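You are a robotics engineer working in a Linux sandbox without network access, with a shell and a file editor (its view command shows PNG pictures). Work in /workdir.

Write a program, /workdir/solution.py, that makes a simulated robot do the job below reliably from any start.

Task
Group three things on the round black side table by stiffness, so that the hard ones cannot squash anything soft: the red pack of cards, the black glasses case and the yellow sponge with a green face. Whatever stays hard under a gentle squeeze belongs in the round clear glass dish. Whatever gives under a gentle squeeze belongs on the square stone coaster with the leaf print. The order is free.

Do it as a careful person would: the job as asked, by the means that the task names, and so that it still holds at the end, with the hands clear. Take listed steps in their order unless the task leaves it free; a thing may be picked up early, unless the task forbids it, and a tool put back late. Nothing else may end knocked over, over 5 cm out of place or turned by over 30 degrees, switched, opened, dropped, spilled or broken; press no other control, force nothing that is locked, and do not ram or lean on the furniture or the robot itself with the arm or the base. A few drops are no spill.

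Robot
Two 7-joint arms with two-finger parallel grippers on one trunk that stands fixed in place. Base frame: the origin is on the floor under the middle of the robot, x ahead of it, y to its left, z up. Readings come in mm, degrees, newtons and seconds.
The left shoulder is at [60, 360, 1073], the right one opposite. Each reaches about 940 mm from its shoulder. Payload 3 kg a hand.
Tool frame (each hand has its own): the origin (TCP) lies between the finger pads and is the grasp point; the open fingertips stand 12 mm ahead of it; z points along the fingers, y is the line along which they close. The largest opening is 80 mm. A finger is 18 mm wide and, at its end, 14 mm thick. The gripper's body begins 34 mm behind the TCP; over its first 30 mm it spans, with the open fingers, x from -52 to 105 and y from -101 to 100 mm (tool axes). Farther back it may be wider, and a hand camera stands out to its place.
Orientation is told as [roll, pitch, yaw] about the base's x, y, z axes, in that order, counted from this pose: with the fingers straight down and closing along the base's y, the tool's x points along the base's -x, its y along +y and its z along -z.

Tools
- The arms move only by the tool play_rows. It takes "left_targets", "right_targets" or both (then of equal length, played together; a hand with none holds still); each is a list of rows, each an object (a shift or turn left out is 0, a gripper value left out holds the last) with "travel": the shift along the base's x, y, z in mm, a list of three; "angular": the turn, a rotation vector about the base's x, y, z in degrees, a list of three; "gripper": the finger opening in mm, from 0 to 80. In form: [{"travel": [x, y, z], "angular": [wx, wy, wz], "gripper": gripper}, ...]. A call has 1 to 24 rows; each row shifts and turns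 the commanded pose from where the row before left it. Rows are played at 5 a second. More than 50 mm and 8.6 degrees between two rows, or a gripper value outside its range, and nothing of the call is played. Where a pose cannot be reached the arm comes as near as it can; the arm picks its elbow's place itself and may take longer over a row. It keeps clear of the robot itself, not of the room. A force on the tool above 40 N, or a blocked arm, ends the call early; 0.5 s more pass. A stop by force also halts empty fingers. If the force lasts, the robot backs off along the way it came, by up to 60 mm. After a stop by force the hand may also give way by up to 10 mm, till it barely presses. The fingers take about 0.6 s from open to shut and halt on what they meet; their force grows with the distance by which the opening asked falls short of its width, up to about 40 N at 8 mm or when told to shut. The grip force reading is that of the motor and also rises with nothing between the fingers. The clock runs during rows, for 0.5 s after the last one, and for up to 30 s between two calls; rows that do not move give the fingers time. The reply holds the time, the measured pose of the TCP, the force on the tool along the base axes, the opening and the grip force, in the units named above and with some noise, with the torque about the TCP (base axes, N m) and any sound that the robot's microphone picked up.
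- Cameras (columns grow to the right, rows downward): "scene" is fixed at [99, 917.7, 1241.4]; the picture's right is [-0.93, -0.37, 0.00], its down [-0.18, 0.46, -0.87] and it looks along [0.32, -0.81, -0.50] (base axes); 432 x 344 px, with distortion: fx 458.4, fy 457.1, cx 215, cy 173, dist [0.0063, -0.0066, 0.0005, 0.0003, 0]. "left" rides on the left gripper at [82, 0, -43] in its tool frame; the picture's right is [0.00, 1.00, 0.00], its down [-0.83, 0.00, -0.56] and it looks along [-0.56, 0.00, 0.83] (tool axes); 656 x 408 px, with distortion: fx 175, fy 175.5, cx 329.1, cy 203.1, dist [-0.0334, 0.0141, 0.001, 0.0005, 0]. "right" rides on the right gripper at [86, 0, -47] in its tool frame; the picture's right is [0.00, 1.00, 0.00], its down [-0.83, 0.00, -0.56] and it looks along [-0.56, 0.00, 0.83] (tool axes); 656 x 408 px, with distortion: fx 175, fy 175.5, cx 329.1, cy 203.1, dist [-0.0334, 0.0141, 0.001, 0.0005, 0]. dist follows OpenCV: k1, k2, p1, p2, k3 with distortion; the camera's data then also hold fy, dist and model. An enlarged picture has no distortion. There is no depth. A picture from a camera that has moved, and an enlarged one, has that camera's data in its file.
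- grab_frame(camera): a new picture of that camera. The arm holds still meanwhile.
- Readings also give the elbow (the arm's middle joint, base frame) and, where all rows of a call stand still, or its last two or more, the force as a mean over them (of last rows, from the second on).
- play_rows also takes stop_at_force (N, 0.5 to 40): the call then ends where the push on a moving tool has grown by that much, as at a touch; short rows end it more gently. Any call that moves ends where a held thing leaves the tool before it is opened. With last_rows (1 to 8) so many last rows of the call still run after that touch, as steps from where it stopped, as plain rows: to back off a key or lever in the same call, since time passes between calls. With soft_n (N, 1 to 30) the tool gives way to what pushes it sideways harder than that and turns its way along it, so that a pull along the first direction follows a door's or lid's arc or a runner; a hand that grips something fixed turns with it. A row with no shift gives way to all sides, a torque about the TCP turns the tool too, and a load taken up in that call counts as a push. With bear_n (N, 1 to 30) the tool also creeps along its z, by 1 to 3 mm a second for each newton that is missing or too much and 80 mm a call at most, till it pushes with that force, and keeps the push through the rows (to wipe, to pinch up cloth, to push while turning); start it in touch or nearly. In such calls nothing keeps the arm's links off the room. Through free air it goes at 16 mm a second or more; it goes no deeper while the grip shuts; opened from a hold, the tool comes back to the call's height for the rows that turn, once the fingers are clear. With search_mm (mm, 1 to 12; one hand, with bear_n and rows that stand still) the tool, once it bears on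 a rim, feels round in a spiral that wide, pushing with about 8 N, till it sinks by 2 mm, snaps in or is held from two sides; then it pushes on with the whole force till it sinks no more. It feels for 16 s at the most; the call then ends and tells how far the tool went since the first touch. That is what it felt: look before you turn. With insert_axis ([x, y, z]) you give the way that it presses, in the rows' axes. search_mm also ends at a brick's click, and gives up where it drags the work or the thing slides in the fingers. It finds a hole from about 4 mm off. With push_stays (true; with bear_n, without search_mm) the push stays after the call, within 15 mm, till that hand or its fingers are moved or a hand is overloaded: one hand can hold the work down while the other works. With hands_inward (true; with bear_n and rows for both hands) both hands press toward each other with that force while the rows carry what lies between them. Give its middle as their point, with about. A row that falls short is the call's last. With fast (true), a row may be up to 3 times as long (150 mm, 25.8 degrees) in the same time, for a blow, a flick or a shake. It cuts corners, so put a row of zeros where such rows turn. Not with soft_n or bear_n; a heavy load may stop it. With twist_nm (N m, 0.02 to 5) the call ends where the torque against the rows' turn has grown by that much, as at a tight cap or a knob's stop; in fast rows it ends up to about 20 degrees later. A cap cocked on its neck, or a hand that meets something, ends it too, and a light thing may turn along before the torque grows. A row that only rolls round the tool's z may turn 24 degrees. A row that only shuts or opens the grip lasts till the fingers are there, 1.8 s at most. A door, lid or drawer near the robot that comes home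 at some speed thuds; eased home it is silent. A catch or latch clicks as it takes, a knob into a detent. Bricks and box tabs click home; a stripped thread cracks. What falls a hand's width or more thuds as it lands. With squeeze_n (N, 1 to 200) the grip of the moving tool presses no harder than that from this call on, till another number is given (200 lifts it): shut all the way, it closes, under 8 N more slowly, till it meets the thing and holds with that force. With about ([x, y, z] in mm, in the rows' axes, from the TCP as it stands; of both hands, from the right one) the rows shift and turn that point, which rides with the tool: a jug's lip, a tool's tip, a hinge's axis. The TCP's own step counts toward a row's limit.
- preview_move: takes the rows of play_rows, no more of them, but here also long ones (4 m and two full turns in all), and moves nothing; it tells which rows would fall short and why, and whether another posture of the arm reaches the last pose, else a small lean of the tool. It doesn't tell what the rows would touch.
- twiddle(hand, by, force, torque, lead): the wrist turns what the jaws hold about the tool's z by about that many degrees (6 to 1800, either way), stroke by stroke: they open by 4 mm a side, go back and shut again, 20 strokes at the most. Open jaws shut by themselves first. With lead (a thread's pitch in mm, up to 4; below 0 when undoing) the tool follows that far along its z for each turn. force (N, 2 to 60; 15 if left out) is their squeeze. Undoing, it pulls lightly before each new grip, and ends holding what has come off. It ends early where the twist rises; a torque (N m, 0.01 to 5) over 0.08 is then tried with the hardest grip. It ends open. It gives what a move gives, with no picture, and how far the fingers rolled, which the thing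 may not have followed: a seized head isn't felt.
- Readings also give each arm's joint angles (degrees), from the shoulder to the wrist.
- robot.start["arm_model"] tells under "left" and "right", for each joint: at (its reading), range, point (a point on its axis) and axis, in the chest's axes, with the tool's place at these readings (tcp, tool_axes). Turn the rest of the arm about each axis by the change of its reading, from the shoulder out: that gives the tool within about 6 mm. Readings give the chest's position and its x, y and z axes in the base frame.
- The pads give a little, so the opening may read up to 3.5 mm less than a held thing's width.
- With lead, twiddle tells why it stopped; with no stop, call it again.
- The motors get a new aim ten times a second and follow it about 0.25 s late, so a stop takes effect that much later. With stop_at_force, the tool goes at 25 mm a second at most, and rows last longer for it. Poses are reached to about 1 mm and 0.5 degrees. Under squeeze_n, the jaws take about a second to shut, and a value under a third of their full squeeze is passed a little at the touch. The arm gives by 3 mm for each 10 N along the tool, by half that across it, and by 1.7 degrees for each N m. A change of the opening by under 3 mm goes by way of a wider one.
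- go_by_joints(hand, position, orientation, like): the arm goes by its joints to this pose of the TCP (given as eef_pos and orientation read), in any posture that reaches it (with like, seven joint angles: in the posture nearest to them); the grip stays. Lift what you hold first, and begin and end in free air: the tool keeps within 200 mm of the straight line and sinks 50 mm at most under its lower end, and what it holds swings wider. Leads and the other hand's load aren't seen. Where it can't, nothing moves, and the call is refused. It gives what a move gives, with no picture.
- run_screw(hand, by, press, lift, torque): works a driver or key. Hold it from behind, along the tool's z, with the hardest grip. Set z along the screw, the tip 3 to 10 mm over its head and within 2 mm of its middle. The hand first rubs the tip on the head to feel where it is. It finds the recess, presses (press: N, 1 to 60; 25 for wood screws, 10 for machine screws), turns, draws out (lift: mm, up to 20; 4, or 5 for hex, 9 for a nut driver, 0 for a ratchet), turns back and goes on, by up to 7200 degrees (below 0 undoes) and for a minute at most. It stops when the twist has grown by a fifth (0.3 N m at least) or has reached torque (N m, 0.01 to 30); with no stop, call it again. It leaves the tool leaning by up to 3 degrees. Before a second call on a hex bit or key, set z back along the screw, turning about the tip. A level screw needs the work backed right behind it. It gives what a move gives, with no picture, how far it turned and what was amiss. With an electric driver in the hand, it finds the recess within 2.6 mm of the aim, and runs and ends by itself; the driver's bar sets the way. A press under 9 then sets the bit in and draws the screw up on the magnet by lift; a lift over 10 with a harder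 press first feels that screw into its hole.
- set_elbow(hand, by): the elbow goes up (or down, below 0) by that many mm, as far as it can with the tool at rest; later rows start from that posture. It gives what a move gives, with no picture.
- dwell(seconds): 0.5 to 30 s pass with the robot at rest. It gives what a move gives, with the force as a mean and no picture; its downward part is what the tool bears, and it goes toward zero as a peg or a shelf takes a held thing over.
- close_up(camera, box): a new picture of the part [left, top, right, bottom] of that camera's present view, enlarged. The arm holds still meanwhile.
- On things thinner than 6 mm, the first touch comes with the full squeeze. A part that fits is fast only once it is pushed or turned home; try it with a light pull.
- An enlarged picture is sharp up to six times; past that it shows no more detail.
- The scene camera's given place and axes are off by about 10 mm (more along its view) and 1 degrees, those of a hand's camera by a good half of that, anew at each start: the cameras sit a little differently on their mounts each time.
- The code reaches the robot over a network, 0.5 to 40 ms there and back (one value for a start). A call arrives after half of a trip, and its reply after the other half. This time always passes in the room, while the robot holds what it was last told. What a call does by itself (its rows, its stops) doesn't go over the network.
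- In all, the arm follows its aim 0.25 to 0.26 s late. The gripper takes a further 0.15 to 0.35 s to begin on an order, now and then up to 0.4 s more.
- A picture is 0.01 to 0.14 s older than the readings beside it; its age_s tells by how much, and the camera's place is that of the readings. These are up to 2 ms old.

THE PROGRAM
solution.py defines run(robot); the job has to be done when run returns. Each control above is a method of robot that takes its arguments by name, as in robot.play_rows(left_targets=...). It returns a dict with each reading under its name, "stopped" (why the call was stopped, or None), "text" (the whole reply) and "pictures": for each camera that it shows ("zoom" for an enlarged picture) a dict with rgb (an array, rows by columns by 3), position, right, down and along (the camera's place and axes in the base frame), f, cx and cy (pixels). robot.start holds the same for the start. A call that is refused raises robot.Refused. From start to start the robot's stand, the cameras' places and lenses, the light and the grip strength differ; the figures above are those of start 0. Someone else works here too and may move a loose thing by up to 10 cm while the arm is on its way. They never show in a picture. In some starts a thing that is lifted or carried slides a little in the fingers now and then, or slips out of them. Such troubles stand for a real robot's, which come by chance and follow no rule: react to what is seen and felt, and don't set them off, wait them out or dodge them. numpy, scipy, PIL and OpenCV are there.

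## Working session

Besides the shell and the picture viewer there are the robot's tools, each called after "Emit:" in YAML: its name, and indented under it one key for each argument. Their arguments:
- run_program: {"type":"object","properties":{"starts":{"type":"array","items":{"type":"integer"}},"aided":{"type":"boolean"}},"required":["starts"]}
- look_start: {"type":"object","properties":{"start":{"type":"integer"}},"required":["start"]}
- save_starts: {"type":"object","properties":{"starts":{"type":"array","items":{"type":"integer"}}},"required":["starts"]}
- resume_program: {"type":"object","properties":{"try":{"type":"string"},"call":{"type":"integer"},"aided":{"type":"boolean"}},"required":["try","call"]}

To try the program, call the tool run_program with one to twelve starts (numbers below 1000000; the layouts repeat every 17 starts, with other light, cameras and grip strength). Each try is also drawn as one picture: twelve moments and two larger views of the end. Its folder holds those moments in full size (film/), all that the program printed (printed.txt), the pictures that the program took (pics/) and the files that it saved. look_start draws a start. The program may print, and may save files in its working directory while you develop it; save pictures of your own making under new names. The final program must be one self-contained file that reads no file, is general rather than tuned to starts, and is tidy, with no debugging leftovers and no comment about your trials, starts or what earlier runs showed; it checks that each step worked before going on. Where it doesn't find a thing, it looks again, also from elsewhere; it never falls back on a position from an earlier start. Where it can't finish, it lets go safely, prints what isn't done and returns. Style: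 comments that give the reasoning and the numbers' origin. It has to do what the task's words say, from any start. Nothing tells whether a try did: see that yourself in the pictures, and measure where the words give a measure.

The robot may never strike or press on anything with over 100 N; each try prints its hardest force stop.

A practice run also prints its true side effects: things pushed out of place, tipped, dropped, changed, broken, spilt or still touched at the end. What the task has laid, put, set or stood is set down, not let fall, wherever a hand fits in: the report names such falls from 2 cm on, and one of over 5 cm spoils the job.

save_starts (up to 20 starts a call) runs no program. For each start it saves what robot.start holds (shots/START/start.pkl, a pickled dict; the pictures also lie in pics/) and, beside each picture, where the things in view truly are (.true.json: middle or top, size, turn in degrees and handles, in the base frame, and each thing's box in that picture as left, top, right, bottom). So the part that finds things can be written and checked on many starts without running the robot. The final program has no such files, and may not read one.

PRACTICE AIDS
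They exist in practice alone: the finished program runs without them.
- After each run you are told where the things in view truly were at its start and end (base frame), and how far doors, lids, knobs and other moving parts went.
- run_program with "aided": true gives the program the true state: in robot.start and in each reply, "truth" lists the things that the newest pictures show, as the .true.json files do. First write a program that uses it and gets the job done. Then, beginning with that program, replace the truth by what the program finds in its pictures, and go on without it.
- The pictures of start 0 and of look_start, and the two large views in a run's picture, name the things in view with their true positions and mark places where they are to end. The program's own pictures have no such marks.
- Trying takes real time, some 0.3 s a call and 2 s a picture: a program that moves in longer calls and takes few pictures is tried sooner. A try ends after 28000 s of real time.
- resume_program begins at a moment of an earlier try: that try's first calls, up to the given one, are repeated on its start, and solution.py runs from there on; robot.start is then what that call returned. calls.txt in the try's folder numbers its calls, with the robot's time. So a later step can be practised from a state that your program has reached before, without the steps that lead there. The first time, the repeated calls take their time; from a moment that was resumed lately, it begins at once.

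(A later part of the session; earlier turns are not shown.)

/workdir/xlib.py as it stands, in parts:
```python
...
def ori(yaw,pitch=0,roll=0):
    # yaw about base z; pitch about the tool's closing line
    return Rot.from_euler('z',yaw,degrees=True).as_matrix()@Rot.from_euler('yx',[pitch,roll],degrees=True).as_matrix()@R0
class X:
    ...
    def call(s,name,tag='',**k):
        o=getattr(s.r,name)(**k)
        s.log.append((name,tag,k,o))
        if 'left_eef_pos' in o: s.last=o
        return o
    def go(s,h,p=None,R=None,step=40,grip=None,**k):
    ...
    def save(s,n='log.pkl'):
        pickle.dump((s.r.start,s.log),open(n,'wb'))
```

Emit:
run_program:
  starts: [4]
  aided: true

```text
start 4: the program ran to its end; ended at 12 s after 16 calls; force stops 0; side effects: none; picture: runs/003_start4/film.png
truly, at the start (base frame, mm): sponge middle [508.0, 129.0, 557.0]; stone coaster middle [500.0, -40.0, 540.0], turned -163.0 degrees; pack of cards middle [619.0, -60.0, 544.0], turned -45.0 degrees; glass dish middle [508.0, 129.0, 557.0], turned -160.0 degrees; glasses case middle [682.0, 67.0, 555.0], turned -105.0 degrees
truly, at the end (base frame, mm): sponge middle [508.0, 129.0, 557.0]; stone coaster middle [500.0, -40.0, 540.0], turned -163.0 degrees; pack of cards middle [619.0, -60.0, 544.0], turned -45.0 degrees; glass dish middle [508.0, 129.0, 557.0], turned -160.0 degrees; glasses case middle [682.0, 67.0, 555.0], turned -105.0 degrees; right side table middle [537.0, 71.0, 267.0], turned -135.0 degrees
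t': array([-0.8668,  0.4987, -0.0031]), 'down': array([0.4832, 0.8414, 0.2423]), 'along': array([ 0.1235,  0.2085, -0.9702]), 'f': 272.0, 'cx': 326.8, 'cy': 290.3, 'age_s': 0.029, 'rgb': (412, 656, 3)}
go left [568.  39. 807.] -> [567.1, 39.1, 807.8] [-0.3, 20.0, -60.2] None F [0.2, 0.5, -1.1] t 9.4 []
1.55 times; it has an f, cx and cy of its own {'position': array([535.4,  94.3, 881.6]), 'right': array([ 0.8664,  0.4994, -0.0049]), 'down': array([ 0.485 , -0.8391,  0.2462]), 'along': array([ 0.1189, -0.2156, -0.9692]), 'f': 272.0, 'cx': 326.8, 'cy': 290.3, 'age_s': 0.049, 'rgb': (412, 656, 3)}
go left [518.  79. 757.] -> [518.4, 78.0, 757.4] [0.2, 0.0, 0.4] None F [0.9, -0.3, -0.3] t 11.6 []
1.55 times; it has an f, cx and cy of its own {'position': array([432.9,  76.4, 804.8]), 'right': array([-0.0081,  1.    ,  0.0044]), 'down': array([0.8277, 0.0043, 0.5612]), 'along': array([ 0.5612,  0.0082, -0.8277]), 'f': 272.0, 'cx': 326.8, 'cy': 290.3, 'age_s': 0.029, 'rgb': (412, 656, 3)}
{'position': array([432.8,  76.4, 804.8]), 'right': array([-0.0078,  1.    ,  0.0046]), 'down': array([0.8278, 0.0039, 0.561 ]), 'along': array([ 0.561 ,  0.0081, -0.8278]), 'f': 375.8, 'cx': 326.4, 'cy': 60.1, 'age_s': 0.049, 'rgb': (412, 656, 3)}
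{'stopped': None, 'text': 'left hand would fall short: row 1 (row 1: the arm is stretched; short by 71.0 mm and 0.0 degrees; no clear posture reaches the last pose from here)', 'left hand would fall short': 'row 1 (row 1: the arm is stretched; short by 71.0 mm and 0.0 degrees; no clear posture reaches the last pose from here)', 'truth': [{'name': 'sponge', 'centre': [508.0, 129.0, 557.0], 'corners': [[498.0, 76.0, 544.0], [561.0, 140.0, 544.0], [519.0, 182.0, 544.0], [455.0, 118.0, 570.0]], 'top_z': 573.0}, {'name': 'stone coaster', 'centre': [500.0, -40.0, 540.0], 'size': [100.0, 100.0, 10.0], 'yaw': -163.0, 'tilt': 0, 'foot_top_z': [535.0, 544.0]}, {'name': 'pack of cards', 'centre': [619.0, -60.0, 544.0], 'size': [66.0, 92.0, 19.0], 'yaw': -45.0, 'tilt': 0, 'foot_top_z': [535.0, 554.0]}, {'name': 'glass dish', 'centre': [508.0, 129.0, 557.0], 'size': [212.0, 207.0, 44.0], 'yaw': -160.0, 'tilt': 0, 'foot_top_z': [535.0, 579.0]}, {'name': 'glasses case', 'centre': [682.0, 67.0, 555.0], 'size': [159.0, 64.0, 40.0], 'yaw': -105.0, 'tilt': 1, 'foot_top_z': [534.0, 576.0]}, {'name': 'right side table', 'centre': [537.0, 71.0, 267.0], 'size': [425.0, 397.0, 535.0], 'yaw': -135.0, 'tilt': 0, 'foot_top_z': [0.0, 535.0]}], 'pictures': {}}
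```

```bash
cd /workdir; ls runs/003_start4 runs/003_start4/pics; head -c 2500 runs/003_start4/printed.txt; cat runs/003_start4/calls.txt | cut -c1-200
```

```text
runs/003_start4:
calls.txt
film
film.png
log.pkl
pics
printed.txt
solution.py

runs/003_start4/pics:
000_left.json
000_left.png
000_right.json
000_right.png
000_scene.json
000_scene.png
003_left.json
003_left.png
004_zoom.json
004_zoom.png
007_left.json
007_left.png
008_zoom.json
008_zoom.png
010_left.json
010_left.png
011_zoom.json
011_zoom.png
014_left.json
014_left.png
015_zoom.json
015_zoom.png
016_zoom.json
016_zoom.png
017_zoom.json
017_zoom.png
['Refused', 'start']
go right [ 450. -330.  900.] -> [448.8, -331.9, 897.7] [0.1, -0.2, 0.1] None F [0.1, 0.1, 0.7] t 1.9 []
go left [588.  79. 807.] -> [589.6, 80.3, 808.0] [0.2, 19.8, 0.0] None F [-0.2, 0.5, -0.4] t 3.5 []
t: 3.5
left_eef_pos: [589.6, 80.3, 808.0]
left_orientation: [0.2, 19.8, 0.0]
left_contact_force: [-0.2, 0.5, -0.4]
left_torque: [-0.05, -0.02, -0.05]
left_finger_gap: 79.8
left_grasp_force: 0.1
left_joint angles: [17.5, 39.7, 9.3, 99.5, 2.6, 59.2, 23.8]
left_elbow: [309.7, 268.9, 1264.7]
right_eef_pos: [449.2, -331.9, 897.7]
right_orientation: [0.0, 0.0, 0.0]
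right_contact_force: [-0.3, -0.5, 1.3]
right_torque: [0.0, -0.04, 0.02]
right_finger_gap: 80.1
right_grasp_force: 0.0
right_joint angles: [4.3, -7.6, -0.2, 157.9, -0.1, 29.7, 4.2]
right_elbow: [100.3, -356.7, 1394.8]
left joints allow a turn about the tool's z of: [260.0, -110.0]
chest position: [-0.0, 0.1, 1073.0]
chest axes: [[1.0, 0.0, 0.0001], [0.0, 1.0, -0.0001], [-0.0001, 0.0001, 1.0]]
taken dict_keys(['stopped', 'text', 'taken', 'truth', 'pictures'])
1.55 times; it has an f, cx and cy of its own {'position': array([525.5,  79.4, 881.8]), 'right': array([9.0e-04, 1.0e+00, 3.3e-03]), 'down': array([ 0.9686, -0.0017,  0.2484]), 'along': array([ 0.2484,  0.0029, -0.9686]), 'f': 272.0, 'cx': 326.8, 'cy': 290.3, 'age_s': 0.039, 'rgb': (412, 656, 3)}
go left [568. 119. 807.] -> [565.6, 117.0, 805.9] [-0.2, 20.2, 60.0] None F [-0.4, -0.7, 0.9] t 5.6 []
1.55 times; it has an f, cx and cy of its own {'position': array([533.7,  60.8, 880.3]), 'right': array([-0.8668,  0.4987, -0.0031]), 'down': array([0.4832, 0.8414, 0.2423]), 'along': array([ 0.1235,  0.2085, -0.9702]), 'f': 272.0, 'cx': 326.8, 'cy': 290.3, 'age_s': 0.029, 'rgb': (412, 656, 3)}
go left [568.  39. 807.] -> [567.1, 39.1, 807.8] [-0.3, 20.0, -60.2] None F [0.2, 0.5, -1.1] t 9.4 []
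1.55 times; it has an f, cx and cy of its own {'position': array([535.4,  94.3, 881.6]), 'right': array([ 0.8664,  0.4994, -0.0049]), 'down': array([ 0.485 , -0.8391,  0.2462]), 'along': array([ 0.1189, -0.2156, -0.9692]), 'f': 272.0, 'cx': 326.8, 'cy': 290.3, 'age_s': 0.049, 'rgb': (412, 656, 3)}
go left [518.  79. 757.] -> [518.4, 78.0, 757.4] [0.2, 0.0, 0.4] None F [0.9, -0.3, -0.3] t 11.6 []
1.55 times; it has an f, cx and cy of its own {'position': array([432.9,  76.4, 804.8]), 'right': array([-0.0081,  1.    ,  0.0044]), 'down': array([0.8277, 0.0043, 0.5612]), 'along': array([ 0.5612,  0.0082, -0.8277]), 'f': 272.0, 'cx': 326.8, 'cy': 21 1.9 s play_rows
2 3.5 s play_rows
3 3.5 s grab_frame
4 3.5 s close_up
5 5.6 s play_rows
6 5.7 s grab_frame
7 5.7 s close_up
8 9.4 s play_rows
9 9.4 s grab_frame
10 9.4 s close_up
11 11.6 s play_rows
12 11.6 s grab_frame
13 11.6 s close_up
14 11.6 s close_up
15 11.7 s close_up
16 11.7 s preview_move
```

```bash
cd /workdir; cat > mont.py <<'E'
import sys,cv2,numpy as np
out=sys.argv[1]; n=int(sys.argv[2]); g=float(sys.argv[3])
ims=[cv2.imread(f) for f in sys.argv[4:]]
h=max(i.shape[0] for i in ims); w=max(i.shape[1] for i in ims)
ims=[np.pad(i,((0,h-i.shape[0]),(0,w-i.shape[1]),(0,0))) for i in ims]
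while len(ims)%n: ims.append(ims[0]*0)
m=np.vstack([np.hstack(ims[i:i+n]) for i in range(0,len(ims),n)])
cv2.imwrite(out,(255*(m/255.)**g).astype(np.uint8))
E
P=runs/003_start4/pics; python3 mont.py v/a.png 2 0.7 $P/003_left.png $P/004_zoom.png $P/008_zoom.png $P/011_zoom.png $P/014_left.png $P/015_zoom.png $P/016_zoom.png $P/017_zoom.png
```

```text
(no output)
```

View /workdir/v/a.png

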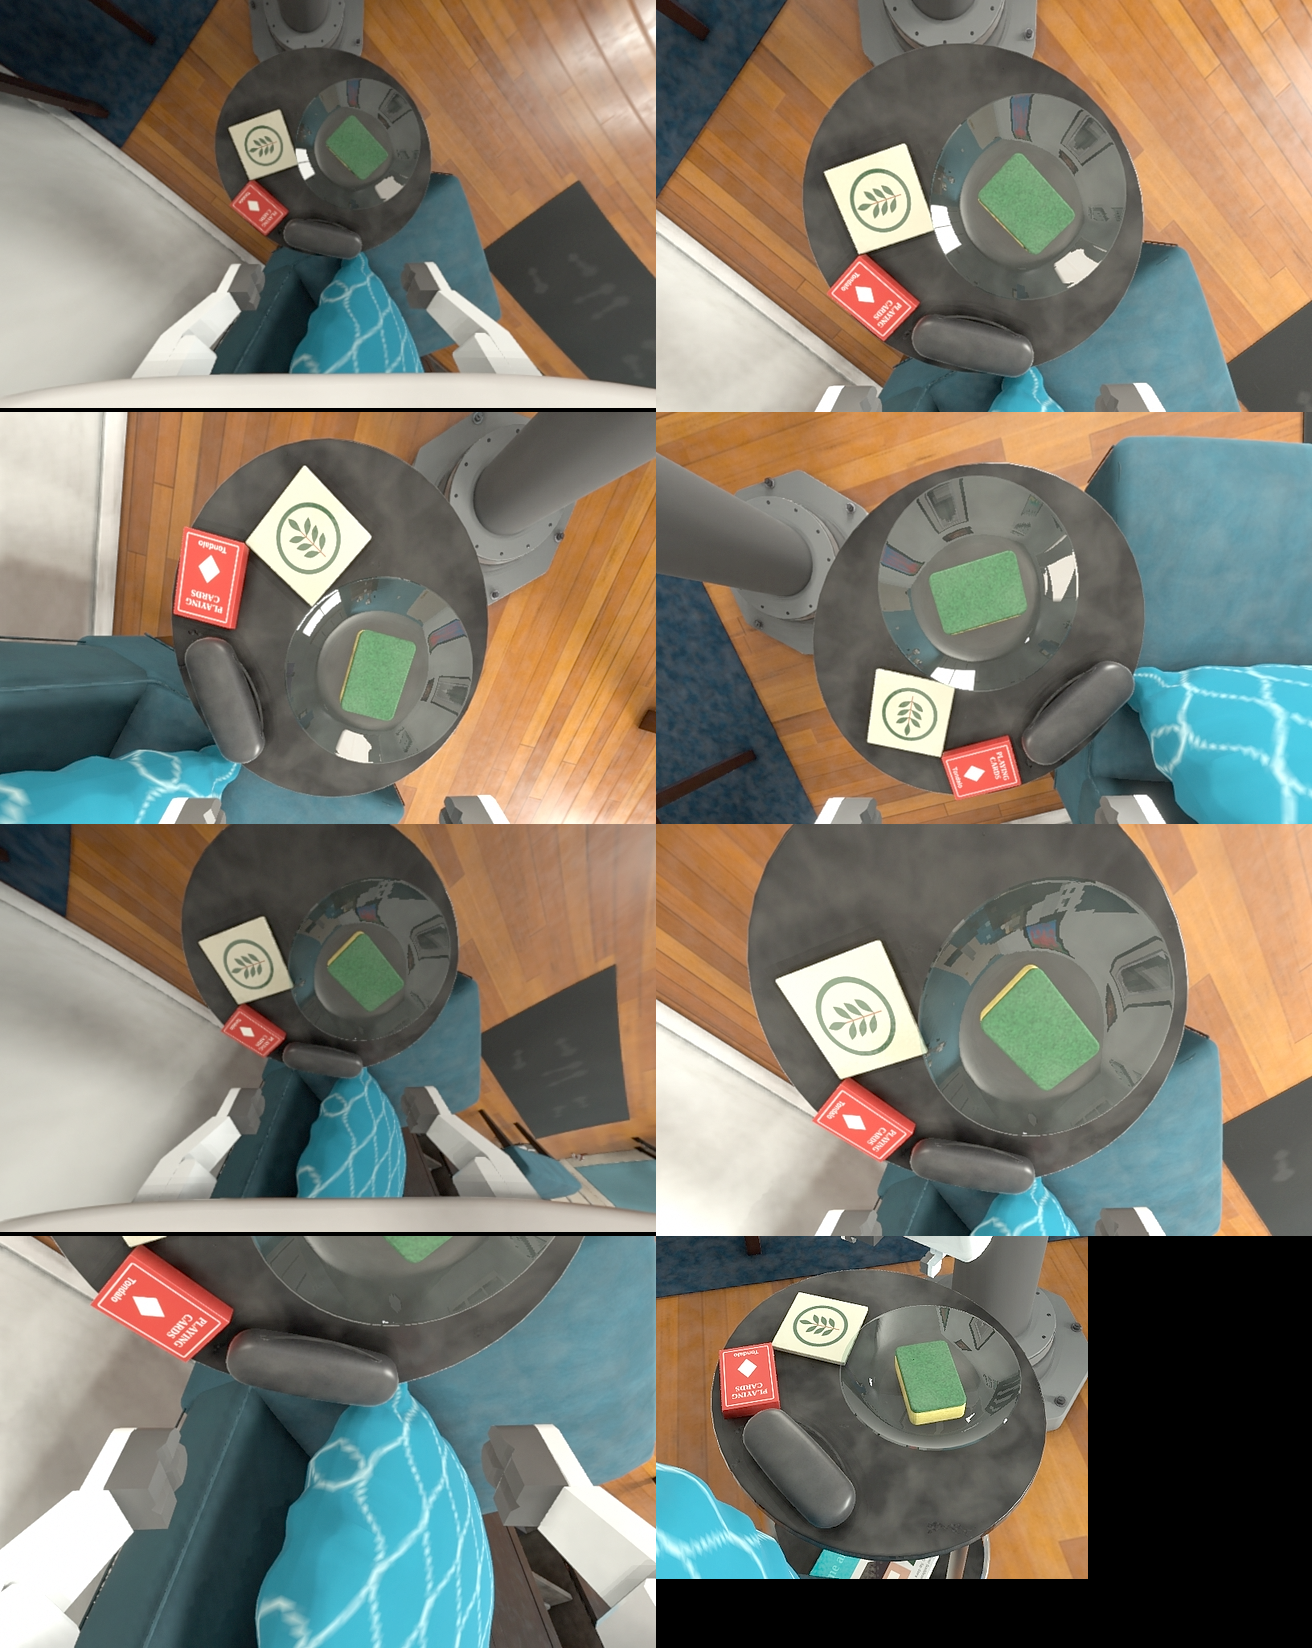

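```bash
cd /workdir; cat xlib.py > solution.py; cat >> solution.py <<'E'
def run(robot):
    x=X(robot)
    T={t['name']:t for t in robot.start['truth']}
    def grip(h,g,n=6,**k):
        o=x.call('play_rows',**{h+'_targets':[{'gripper':g}]+[{}]*n},**k)
        print('  grip',g,k,'gap',o[h+'_finger_gap'],'gf',o[h+'_grasp_force'],'F',o[h+'_contact_force'],o['t'],o['stopped'])
    def zoom(h):
        x.call('close_up',camera='scene',box=[90,130,330,344])
        x.call('grab_frame',camera=h)
    d=np.array(T['glass dish']['centre']); co=np.array(T['stone coaster']['centre'])
    x.go('left',[450,400,900])
    h='right'
    s=np.array(T['sponge']['centre'])
    x.go(h,s+[0,0,120],ori(45)); x.go(h,s+[0,0,60]); zoom(h)
    x.go(h,s+[0,0,4],stop_at_force=5); zoom(h)
    for f in (1,2,4,6,8,12): grip(h,0,squeeze_n=f)
    zoom(h)
    grip(h,0,squeeze_n=4)
    x.go(h,s+[0,0,60]); zoom(h)
    x.go(h,[co[0],co[1],620],ori(17)); 
    x.go(h,[co[0],co[1],555],stop_at_force=2); zoom(h)
    grip(h,80); x.go(h,[co[0],co[1],650]); zoom(h)
    grip(h,0,squeeze_n=10)
    x.go(h,[d[0],d[1],650],ori(0))
    for r in (0,45,55,62,70,78,86,94):
        x.go(h,[d[0]-r,d[1],600]); o=x.go(h,[d[0]-r,d[1],545],step=3,stop_at_force=2.0)
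        print('PROFILE',r,o[h+'_eef_pos'][2]-12, o[h+'_contact_force'])
        x.go(h,[d[0]-r,d[1],600])
    c=np.array(T['pack of cards']['centre'])
    x.go(h,c+[0,0,80],ori(45),grip=80);x.go(h,c+[0,0,50]); zoom(h)
    x.go(h,c+[0,0,6],stop_at_force=5)
    for f in (1,2,4,6,8,12,20): grip(h,0,squeeze_n=f)
    x.go(h,c+[0,0,70]); zoom(h)
    print(x.call('dwell',seconds=1)['text'])
    u=np.array([np.cos(np.radians(-15)),np.sin(np.radians(-15)),0])
    p=d-30*u
    x.go(h,[p[0],p[1],614],ori(75))
    x.go(h,[p[0],p[1],550],step=4,stop_at_force=2); zoom(h)
    grip(h,74); zoom(h)
    x.go(h,[p[0],p[1],650]); zoom(h)
    x.go(h,[450,-330,850],ori(0))
    h='left'
    c=np.array(T['glasses case']['centre'])
    x.go(h,[600,100,800],ori(75))
    R=ori(75,0,-5)
    print(R[:,2])
    x.go(h,c+[0,0,150],R); zoom(h)
    x.go(h,c+[0,0,60]-R[:,2]*0,stop_at_force=5); zoom(h)
    x.go(h,c+[0,0,6],stop_at_force=5); zoom(h)
    for f in (1,2,4,6,8,12,20): grip(h,0,squeeze_n=f)
    x.go(h,c+[0,0,70]); zoom(h)
    print(x.call('dwell',seconds=1)['text'])
    p=d+39*u
    x.go(h,[p[0],p[1],625])
    x.go(h,[p[0],p[1],560],step=4,stop_at_force=2); zoom(h)
    grip(h,74); zoom(h)
    x.go(h,[p[0],p[1],700]); zoom(h)
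    x.save()
E
```

```text
(no output)
```

Emit:
run_program:
  starts: [2]
  aided: true

```text
start 2: the program ran to its end; ended at 155 s after 112 calls; force stops 0; side effects: none; picture: runs/004_start2/film.png
truly, at the start (base frame, mm): sponge middle [544.0, 94.0, 557.0]; stone coaster middle [535.0, -76.0, 540.0], turned -163.0 degrees; pack of cards middle [654.0, -95.0, 544.0], turned -45.0 degrees; glass dish middle [544.0, 94.0, 557.0], turned -160.0 degrees; glasses case middle [718.0, 32.0, 555.0], turned -105.0 degrees
truly, at the end (base frame, mm): sponge middle [535.0, -75.0, 561.0]; stone coaster middle [535.0, -76.0, 540.0], turned -163.0 degrees; pack of cards middle [516.0, 101.0, 554.0], turned -16.0 degrees; glass dish middle [540.0, 95.0, 557.0], turned -160.0 degrees; glasses case middle [582.0, 84.0, 578.0], turned -104.0 degrees; right side table middle [572.0, 36.0, 267.0], turned -135.0 degrees
74.8] None F [-0.7, 0.1, 0.2] t 114.6 []
go right [ 450. -330.  850.] -> [447.6, -330.6, 849.3] [0.3, -0.1, 0.4] None F [0.1, 0.1, -0.6] t 117.8 []
go left [600. 100. 800.] -> [600.3, 100.9, 800.3] [0.0, 0.0, 75.2] None F [0.3, -0.4, 1.1] t 120.3 []
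[ 0.08418598 -0.02255757 -0.9961947 ]
go left [718.  32. 705.] -> [717.1, 29.6, 704.9] [-4.9, -0.1, 74.8] None F [-0.9, -0.6, 0.6] t 121.8 []
go left [718.  32. 615.] -> [717.8, 33.8, 615.0] [-5.0, 0.0, 74.8] None F [0.3, 0.1, -0.5] t 126.0 []
go left [718.  32. 561.] -> [718.0, 32.0, 561.6] [-5.0, -0.1, 74.8] None F [-1.3, 0.3, 0.8] t 128.8 []
  grip 0 {'squeeze_n': 1} gap 64.1 gf 0.8 F [0.9, -0.1, 1.3] 132.4 None
  grip 0 {'squeeze_n': 2} gap 63.3 gf 3.6 F [0.0, 0.2, 1.2] 134.3 None
  grip 0 {'squeeze_n': 4} gap 63.3 gf 3.3 F [0.2, 0.6, -0.4] 136.2 None
  grip 0 {'squeeze_n': 6} gap 62.9 gf 5.4 F [-0.1, -0.6, -0.1] 138.2 None
  grip 0 {'squeeze_n': 8} gap 63.0 gf 7.9 F [-0.1, 1.3, 0.6] 140.1 None
  grip 0 {'squeeze_n': 12} gap 62.3 gf 10.2 F [-0.5, 0.3, -0.7] 142.0 None
  grip 0 {'squeeze_n': 20} gap 61.5 gf 15.7 F [0.4, -0.1, -0.2] 143.9 None
go left [718.  32. 625.] -> [717.9, 31.4, 623.5] [-5.1, 0.0, 74.8] None F [-0.6, -0.2, -1.6] t 145.0 []
t: 146.6
left_eef_pos: [718.1, 31.5, 623.6]
left_orientation: [-5.1, 0.0, 74.8]
left_contact_force: [-0.4, 0.2, -0.8]
left_mean force: [-0.16, 0.08, -1.04]
left_torque: [-0.06, -0.02, 0.02]
left_finger_gap: 61.5
left_grasp_force: 15.6
left_joint angles: [29.2, 75.6, -3.4, 66.0, 3.8, 33.4, 100.2]
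left_elbow: [345.6, 202.5, 1071.1]
right_eef_pos: [447.9, -330.3, 849.3]
right_orientation: [0.1, 0.0, 0.5]
right_contact_force: [0.4, 0.0, 0.2]
right_mean force: [0.11, -0.12, 0.11]
right_torque: [-0.03, 0.0, 0.01]
right_finger_gap: 73.5
right_grasp_force: 0.0
right_joint angles: [0.2, 1.3, 4.1, 158.3, 0.0, 20.4, 3.8]
right_elbow: [149.8, -355.6, 1384.2]
chest position: [0.2, -0.1, 1073.0]
chest axes: [[1.0, 0.0, 0.0], [0.0, 1.0, 0.0], [0.0, 0.0, 1.0]]
go left [581.7  83.9 625. ] -> [582.0, 83.7, 626.1] [-5.1, 0.0, 74.8] None F [0.1, 0.6, -1.1] t 148.1 []
go left [581.7  83.9 560. ] -> [582.2, 84.0, 579.9] [-5.1, 0.0, 74.8] stopped in row 14 (left hand): the force on the tool changed by as much as was asked; the commanded pose now lies on the row's line, as far along as the tool got F [-1.1, -0.2, 0.6] t 151.3 []
  grip 74 {} gap 73.3 gf 0.0 F [-1.3, 0.5, 0.4] 153.9 None
go left [581.7  83.9 700. ] -> [580.6, 83.6, 699.2] [-5.2, 0.0, 74.8] None F [-0.1, 0.4, -0.8] t 155.3 []
```

```bash
cd /workdir; D=$(ls -d runs/*/ | tail -1); echo $D; grep -v -E "^(left_|right_|chest)(joint|elbow|pos|axes| pos| axes)" $D/printed.txt | cut -c1-170
```

```text
runs/004_start2/
go left [450. 400. 900.] -> [450.3, 400.8, 900.3] [-0.1, -0.1, 0.0] None F [-0.2, 0.0, 0.0] t 1.4 []
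go right [544.  94. 677.] -> [543.7, 93.1, 676.7] [-0.3, 0.0, 45.0] None F [0.5, -0.5, 0.3] t 4.4 []
go right [544.  94. 617.] -> [544.3, 94.9, 616.1] [-0.3, -0.1, 45.0] None F [0.0, 0.0, 0.6] t 6.1 []
go right [544.  94. 561.] -> [543.8, 94.1, 562.2] [-0.3, 0.0, 44.9] None F [-0.4, -0.5, -0.2] t 8.9 []
  grip 0 {'squeeze_n': 1} gap 61.4 gf 0.8 F [-0.1, 0.2, -0.1] 13.9 None
  grip 0 {'squeeze_n': 2} gap 61.4 gf 1.2 F [0.3, 0.0, 0.9] 15.8 None
  grip 0 {'squeeze_n': 4} gap 58.0 gf 2.9 F [-0.1, -0.5, -0.6] 17.7 None
  grip 0 {'squeeze_n': 6} gap 55.2 gf 4.1 F [-0.9, 0.2, 0.0] 19.6 None
  grip 0 {'squeeze_n': 8} gap 46.9 gf 5.7 F [0.0, -0.4, -0.3] 21.6 None
  grip 0 {'squeeze_n': 12} gap 35.9 gf 9.1 F [0.2, 0.3, 0.5] 23.5 None
  grip 0 {'squeeze_n': 4} gap 37.2 gf 8.8 F [-0.1, 0.1, 0.4] 26.0 None
go right [544.  94. 617.] -> [544.0, 93.1, 616.6] [0.0, -0.1, 45.0] None F [0.4, 0.0, 0.8] t 27.1 []
go right [535. -76. 620.] -> [533.5, -75.9, 619.6] [-0.1, 0.0, 17.1] None F [-0.7, -1.3, -0.1] t 28.6 []
go right [535. -76. 555.] -> [535.4, -75.1, 565.3] [-0.2, 0.0, 17.2] stopped in row 2 (right hand): the force on the tool changed by as much as was asked; the commanded p
  grip 80 {} gap 80.2 gf 0.0 F [0.0, 0.3, 0.5] 33.9 None
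go right [535. -76. 650.] -> [535.2, -75.6, 649.5] [-0.2, 0.0, 17.2] None F [0.6, 0.5, -0.3] t 35.1 []
  grip 0 {'squeeze_n': 10} gap 0.0 gf 0.8 F [-0.6, -0.8, 0.3] 41.9 None
go right [544.  94. 650.] -> [542.0, 93.7, 649.9] [-0.1, 0.1, -0.2] None F [-0.1, -0.6, 0.4] t 43.4 []
go right [544.  94. 600.] -> [544.9, 94.5, 600.2] [0.1, 0.0, 0.0] None F [0.4, 0.2, 0.8] t 44.5 []
go right [544.  94. 545.] -> [545.7, 93.5, 553.4] [0.1, 0.0, 0.0] stopped in row 18 (right hand): the force on the tool changed by as much as was asked; the commanded pos
PROFILE 0 541.4 [0.1, 0.3, 0.9]
go right [544.  94. 600.] -> [543.6, 94.1, 599.9] [0.1, -0.1, 0.0] None F [-0.8, 0.0, -0.5] t 49.5 []
go right [499.  94. 600.] -> [499.0, 92.7, 600.8] [0.1, -0.2, -0.1] None F [-0.1, -0.2, -0.6] t 50.5 []
go right [499.  94. 545.] -> [500.0, 95.9, 553.1] [0.1, 0.0, 0.0] stopped in row 18 (right hand): the force on the tool changed by as much as was asked; the commanded pos
PROFILE 45 541.1 [0.5, -0.8, 0.1]
go right [499.  94. 600.] -> [498.7, 93.3, 599.9] [0.1, 0.0, 0.0] None F [-0.4, 0.6, -0.3] t 55.7 []
go right [489.  94. 600.] -> [489.4, 94.1, 599.7] [0.1, -0.1, 0.0] None F [-0.2, 0.4, -0.2] t 56.4 []
go right [489.  94. 545.] -> [487.8, 93.9, 553.2] [0.1, 0.0, 0.0] stopped in row 18 (right hand): the force on the tool changed by as much as was asked; the commanded pos
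PROFILE 55 541.2 [0.2, -0.8, -0.1]
go right [489.  94. 600.] -> [489.1, 93.9, 599.2] [0.1, -0.1, 0.0] None F [-0.8, 0.4, 0.4] t 61.5 []
go right [482.  94. 600.] -> [482.9, 94.8, 601.5] [0.1, -0.1, 0.0] None F [0.9, -0.6, -0.5] t 62.2 []
go right [482.  94. 545.] -> [483.2, 94.6, 558.5] [0.1, 0.0, 0.0] stopped in row 16 (right hand): the force on the tool changed by as much as was asked; the commanded pos
PROFILE 62 546.5 [-0.4, 0.6, 0.8]
go right [482.  94. 600.] -> [481.7, 93.5, 601.0] [0.1, -0.1, 0.0] None F [0.0, -0.3, 0.6] t 67.0 []
go right [474.  94. 600.] -> [473.7, 94.2, 599.2] [0.1, -0.1, 0.0] None F [-0.1, -0.2, -1.0] t 67.8 []
go right [474.  94. 545.] -> [474.3, 94.9, 563.5] [0.1, 0.0, 0.0] stopped in row 14 (right hand): the force on the tool changed by as much as was asked; the commanded pos
PROFILE 70 551.5 [-0.2, 0.6, -0.2]
go right [474.  94. 600.] -> [472.5, 93.1, 599.3] [0.1, -0.1, 0.0] None F [-0.3, -0.1, -0.4] t 71.9 []
go right [466.  94. 600.] -> [467.0, 94.8, 600.8] [0.1, -0.1, -0.1] None F [0.4, 1.0, -0.1] t 72.6 []
go right [466.  94. 545.] -> [466.2, 94.3, 573.5] [0.1, 0.0, 0.0] stopped in row 11 (right hand): the force on the tool changed by as much as was asked; the commanded pos
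PROFILE 78 561.5 [1.6, -0.5, 0.0]
go right [466.  94. 600.] -> [465.2, 93.3, 600.0] [0.1, 0.0, 0.0] None F [0.2, 0.1, 0.6] t 76.1 []
go right [458.  94. 600.] -> [459.3, 94.6, 600.2] [0.1, -0.1, 0.0] None F [0.5, 0.7, 0.5] t 76.9 []
go right [458.  94. 545.] -> [458.3, 94.6, 584.1] [0.1, 0.0, 0.0] stopped in row 7 (right hand): the force on the tool changed by as much as was asked; the commanded pose
PROFILE 86 572.1 [0.1, 0.2, 0.6]
go right [458.  94. 600.] -> [457.8, 94.0, 599.9] [0.1, -0.1, 0.0] None F [0.6, -0.6, 0.2] t 79.7 []
go right [450.  94. 600.] -> [450.4, 93.8, 599.7] [0.1, -0.1, 0.0] None F [0.0, 0.8, -0.1] t 80.4 []
go right [450.  94. 545.] -> [450.2, 94.1, 591.7] [0.1, 0.0, 0.0] stopped in row 5 (right hand): the force on the tool changed by as much as was asked; the commanded pose
PROFILE 94 579.7 [-0.1, -0.4, -0.4]
go right [450.  94. 600.] -> [449.8, 93.7, 599.9] [0.1, -0.1, 0.0] None F [-0.1, -0.7, -0.1] t 82.7 []
go right [654. -95. 624.] -> [654.6, -95.5, 623.6] [0.0, 0.3, 44.8] None F [0.5, 0.1, 1.0] t 84.7 []
go right [654. -95. 594.] -> [653.6, -94.5, 594.9] [-0.1, 0.1, 44.9] None F [-0.3, 1.0, -0.2] t 85.6 []
go right [654. -95. 550.] -> [653.3, -94.7, 549.1] [-0.1, 0.1, 44.9] None F [-0.4, -0.7, -0.6] t 88.0 []
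  grip 0 {'squeeze_n': 1} gap 65.9 gf 2.7 F [0.0, 0.3, 0.4] 91.1 None
  grip 0 {'squeeze_n': 2} gap 65.9 gf 2.3 F [0.2, 0.2, 0.7] 93.0 None
  grip 0 {'squeeze_n': 4} gap 65.9 gf 2.6 F [-0.5, -0.8, 0.1] 94.9 None
  grip 0 {'squeeze_n': 6} gap 65.8 gf 5.4 F [-0.9, 0.9, -0.8] 96.9 None
  grip 0 {'squeeze_n': 8} gap 65.8 gf 8.4 F [0.3, 0.4, 0.2] 98.8 None
  grip 0 {'squeeze_n': 12} gap 65.8 gf 11.4 F [-0.1, 1.0, 0.6] 100.7 None
  grip 0 {'squeeze_n': 20} gap 66.1 gf 16.7 F [0.1, 0.0, -0.4] 102.6 None
go right [654. -95. 614.] -> [655.2, -95.4, 613.4] [-0.1, 0.1, 44.9] None F [0.9, -0.3, -1.4] t 103.7 []
t: 105.3
left_eef_pos: [450.9, 400.4, 900.1]
left_orientation: [0.0, 0.0, 0.0]
left_contact_force: [-0.3, -0.1, -0.1]
left_mean force: [-0.25, -0.06, -0.07]
left_torque: [0.01, -0.02, -0.02]
left_finger_gap: 79.8
left_grasp_force: 0.1
right_eef_pos: [655.4, -95.3, 613.5]
right_orientation: [-0.1, 0.1, 44.9]
right_contact_force: [-0.1, 0.1, -1.7]
right_mean force: [0.23, 0.02, -1.0]
right_torque: [-0.01, 0.02, 0.03]
right_finger_gap: 66.1
right_grasp_force: 17.4
go right [515.  101.8 614. ] -> [512.7, 102.7, 614.0] [0.1, 0.1, 74.8] None F [0.2, -0.4, -1.1] t 107.2 []
go right [515.  101.8 550. ] -> [516.4, 101.4, 563.5] [0.1, 0.0, 74.8] stopped in row 15 (right hand): the force on the tool changed by as much as was asked; the commande
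  grip 74 {} gap 73.5 gf 0.1 F [0.9, -0.1, 0.3] 113.2 None
go right [515.  101.8 650. ] -> [515.7, 101.3, 649.2] [0.1, 0.0, 74.8] None F [-0.7, 0.1, 0.2] t 114.6 []
go right [ 450. -330.  850.] -> [447.6, -330.6, 849.3] [0.3, -0.1, 0.4] None F [0.1, 0.1, -0.6] t 117.8 []
go left [600. 100. 800.] -> [600.3, 100.9, 800.3] [0.0, 0.0, 75.2] None F [0.3, -0.4, 1.1] t 120.3 []
[ 0.08418598 -0.02255757 -0.9961947 ]
go left [718.  32. 705.] -> [717.1, 29.6, 704.9] [-4.9, -0.1, 74.8] None F [-0.9, -0.6, 0.6] t 121.8 []
go left [718.  32. 615.] -> [717.8, 33.8, 615.0] [-5.0, 0.0, 74.8] None F [0.3, 0.1, -0.5] t 126.0 []
go left [718.  32. 561.] -> [718.0, 32.0, 561.6] [-5.0, -0.1, 74.8] None F [-1.3, 0.3, 0.8] t 128.8 []
  grip 0 {'squeeze_n': 1} gap 64.1 gf 0.8 F [0.9, -0.1, 1.3] 132.4 None
  grip 0 {'squeeze_n': 2} gap 63.3 gf 3.6 F [0.0, 0.2, 1.2] 134.3 None
  grip 0 {'squeeze_n': 4} gap 63.3 gf 3.3 F [0.2, 0.6, -0.4] 136.2 None
  grip 0 {'squeeze_n': 6} gap 62.9 gf 5.4 F [-0.1, -0.6, -0.1] 138.2 None
  grip 0 {'squeeze_n': 8} gap 63.0 gf 7.9 F [-0.1, 1.3, 0.6] 140.1 None
  grip 0 {'squeeze_n': 12} gap 62.3 gf 10.2 F [-0.5, 0.3, -0.7] 142.0 None
  grip 0 {'squeeze_n': 20} gap 61.5 gf 15.7 F [0.4, -0.1, -0.2] 143.9 None
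go left [718.  32. 625.] -> [717.9, 31.4, 623.5] [-5.1, 0.0, 74.8] None F [-0.6, -0.2, -1.6] t 145.0 []
t: 146.6
left_eef_pos: [718.1, 31.5, 623.6]
left_orientation: [-5.1, 0.0, 74.8]
left_contact_force: [-0.4, 0.2, -0.8]
left_mean force: [-0.16, 0.08, -1.04]
left_torque: [-0.06, -0.02, 0.02]
left_finger_gap: 61.5
left_grasp_force: 15.6
right_eef_pos: [447.9, -330.3, 849.3]
right_orientation: [0.1, 0.0, 0.5]
right_contact_force: [0.4, 0.0, 0.2]
right_mean force: [0.11, -0.12, 0.11]
right_torque: [-0.03, 0.0, 0.01]
right_finger_gap: 73.5
right_grasp_force: 0.0
go left [581.7  83.9 625. ] -> [582.0, 83.7, 626.1] [-5.1, 0.0, 74.8] None F [0.1, 0.6, -1.1] t 148.1 []
go left [581.7  83.9 560. ] -> [582.2, 84.0, 579.9] [-5.1, 0.0, 74.8] stopped in row 14 (left hand): the force on the tool changed by as much as was asked; the commanded 
  grip 74 {} gap 73.3 gf 0.0 F [-1.3, 0.5, 0.4] 153.9 None
go left [581.7  83.9 700. ] -> [580.6, 83.6, 699.2] [-5.2, 0.0, 74.8] None F [-0.1, 0.4, -0.8] t 155.3 []
```

```bash
cd /workdir; ls runs; P=runs/004_start2/pics; ls $P | grep png | tr '\n' ' '; Z=$(ls $P/*zoom.png); python3 mont.py v/a.png 4 0.7 $Z; python3 -c "
import cv2;a=cv2.imread('v/a.png');print(a.shape)"
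```

```text
002_start4
003_start4
004_start2
000_left.png 000_right.png 000_scene.png 005_zoom.png 006_right.png 008_zoom.png 009_right.png 018_zoom.png 019_right.png 023_zoom.png 024_right.png 028_zoom.png 029_right.png 032_zoom.png 033_right.png 070_zoom.png 071_right.png 084_zoom.png 085_right.png 091_zoom.png 092_right.png 094_zoom.png 095_right.png 097_zoom.png 098_right.png 103_zoom.png 104_left.png 107_zoom.png 108_left.png 110_zoom.png 111_left.png 122_zoom.png 123_left.png 128_zoom.png 129_left.png 131_zoom.png 132_left.png 134_zoom.png 135_left.png (1715, 1728, 3)
```

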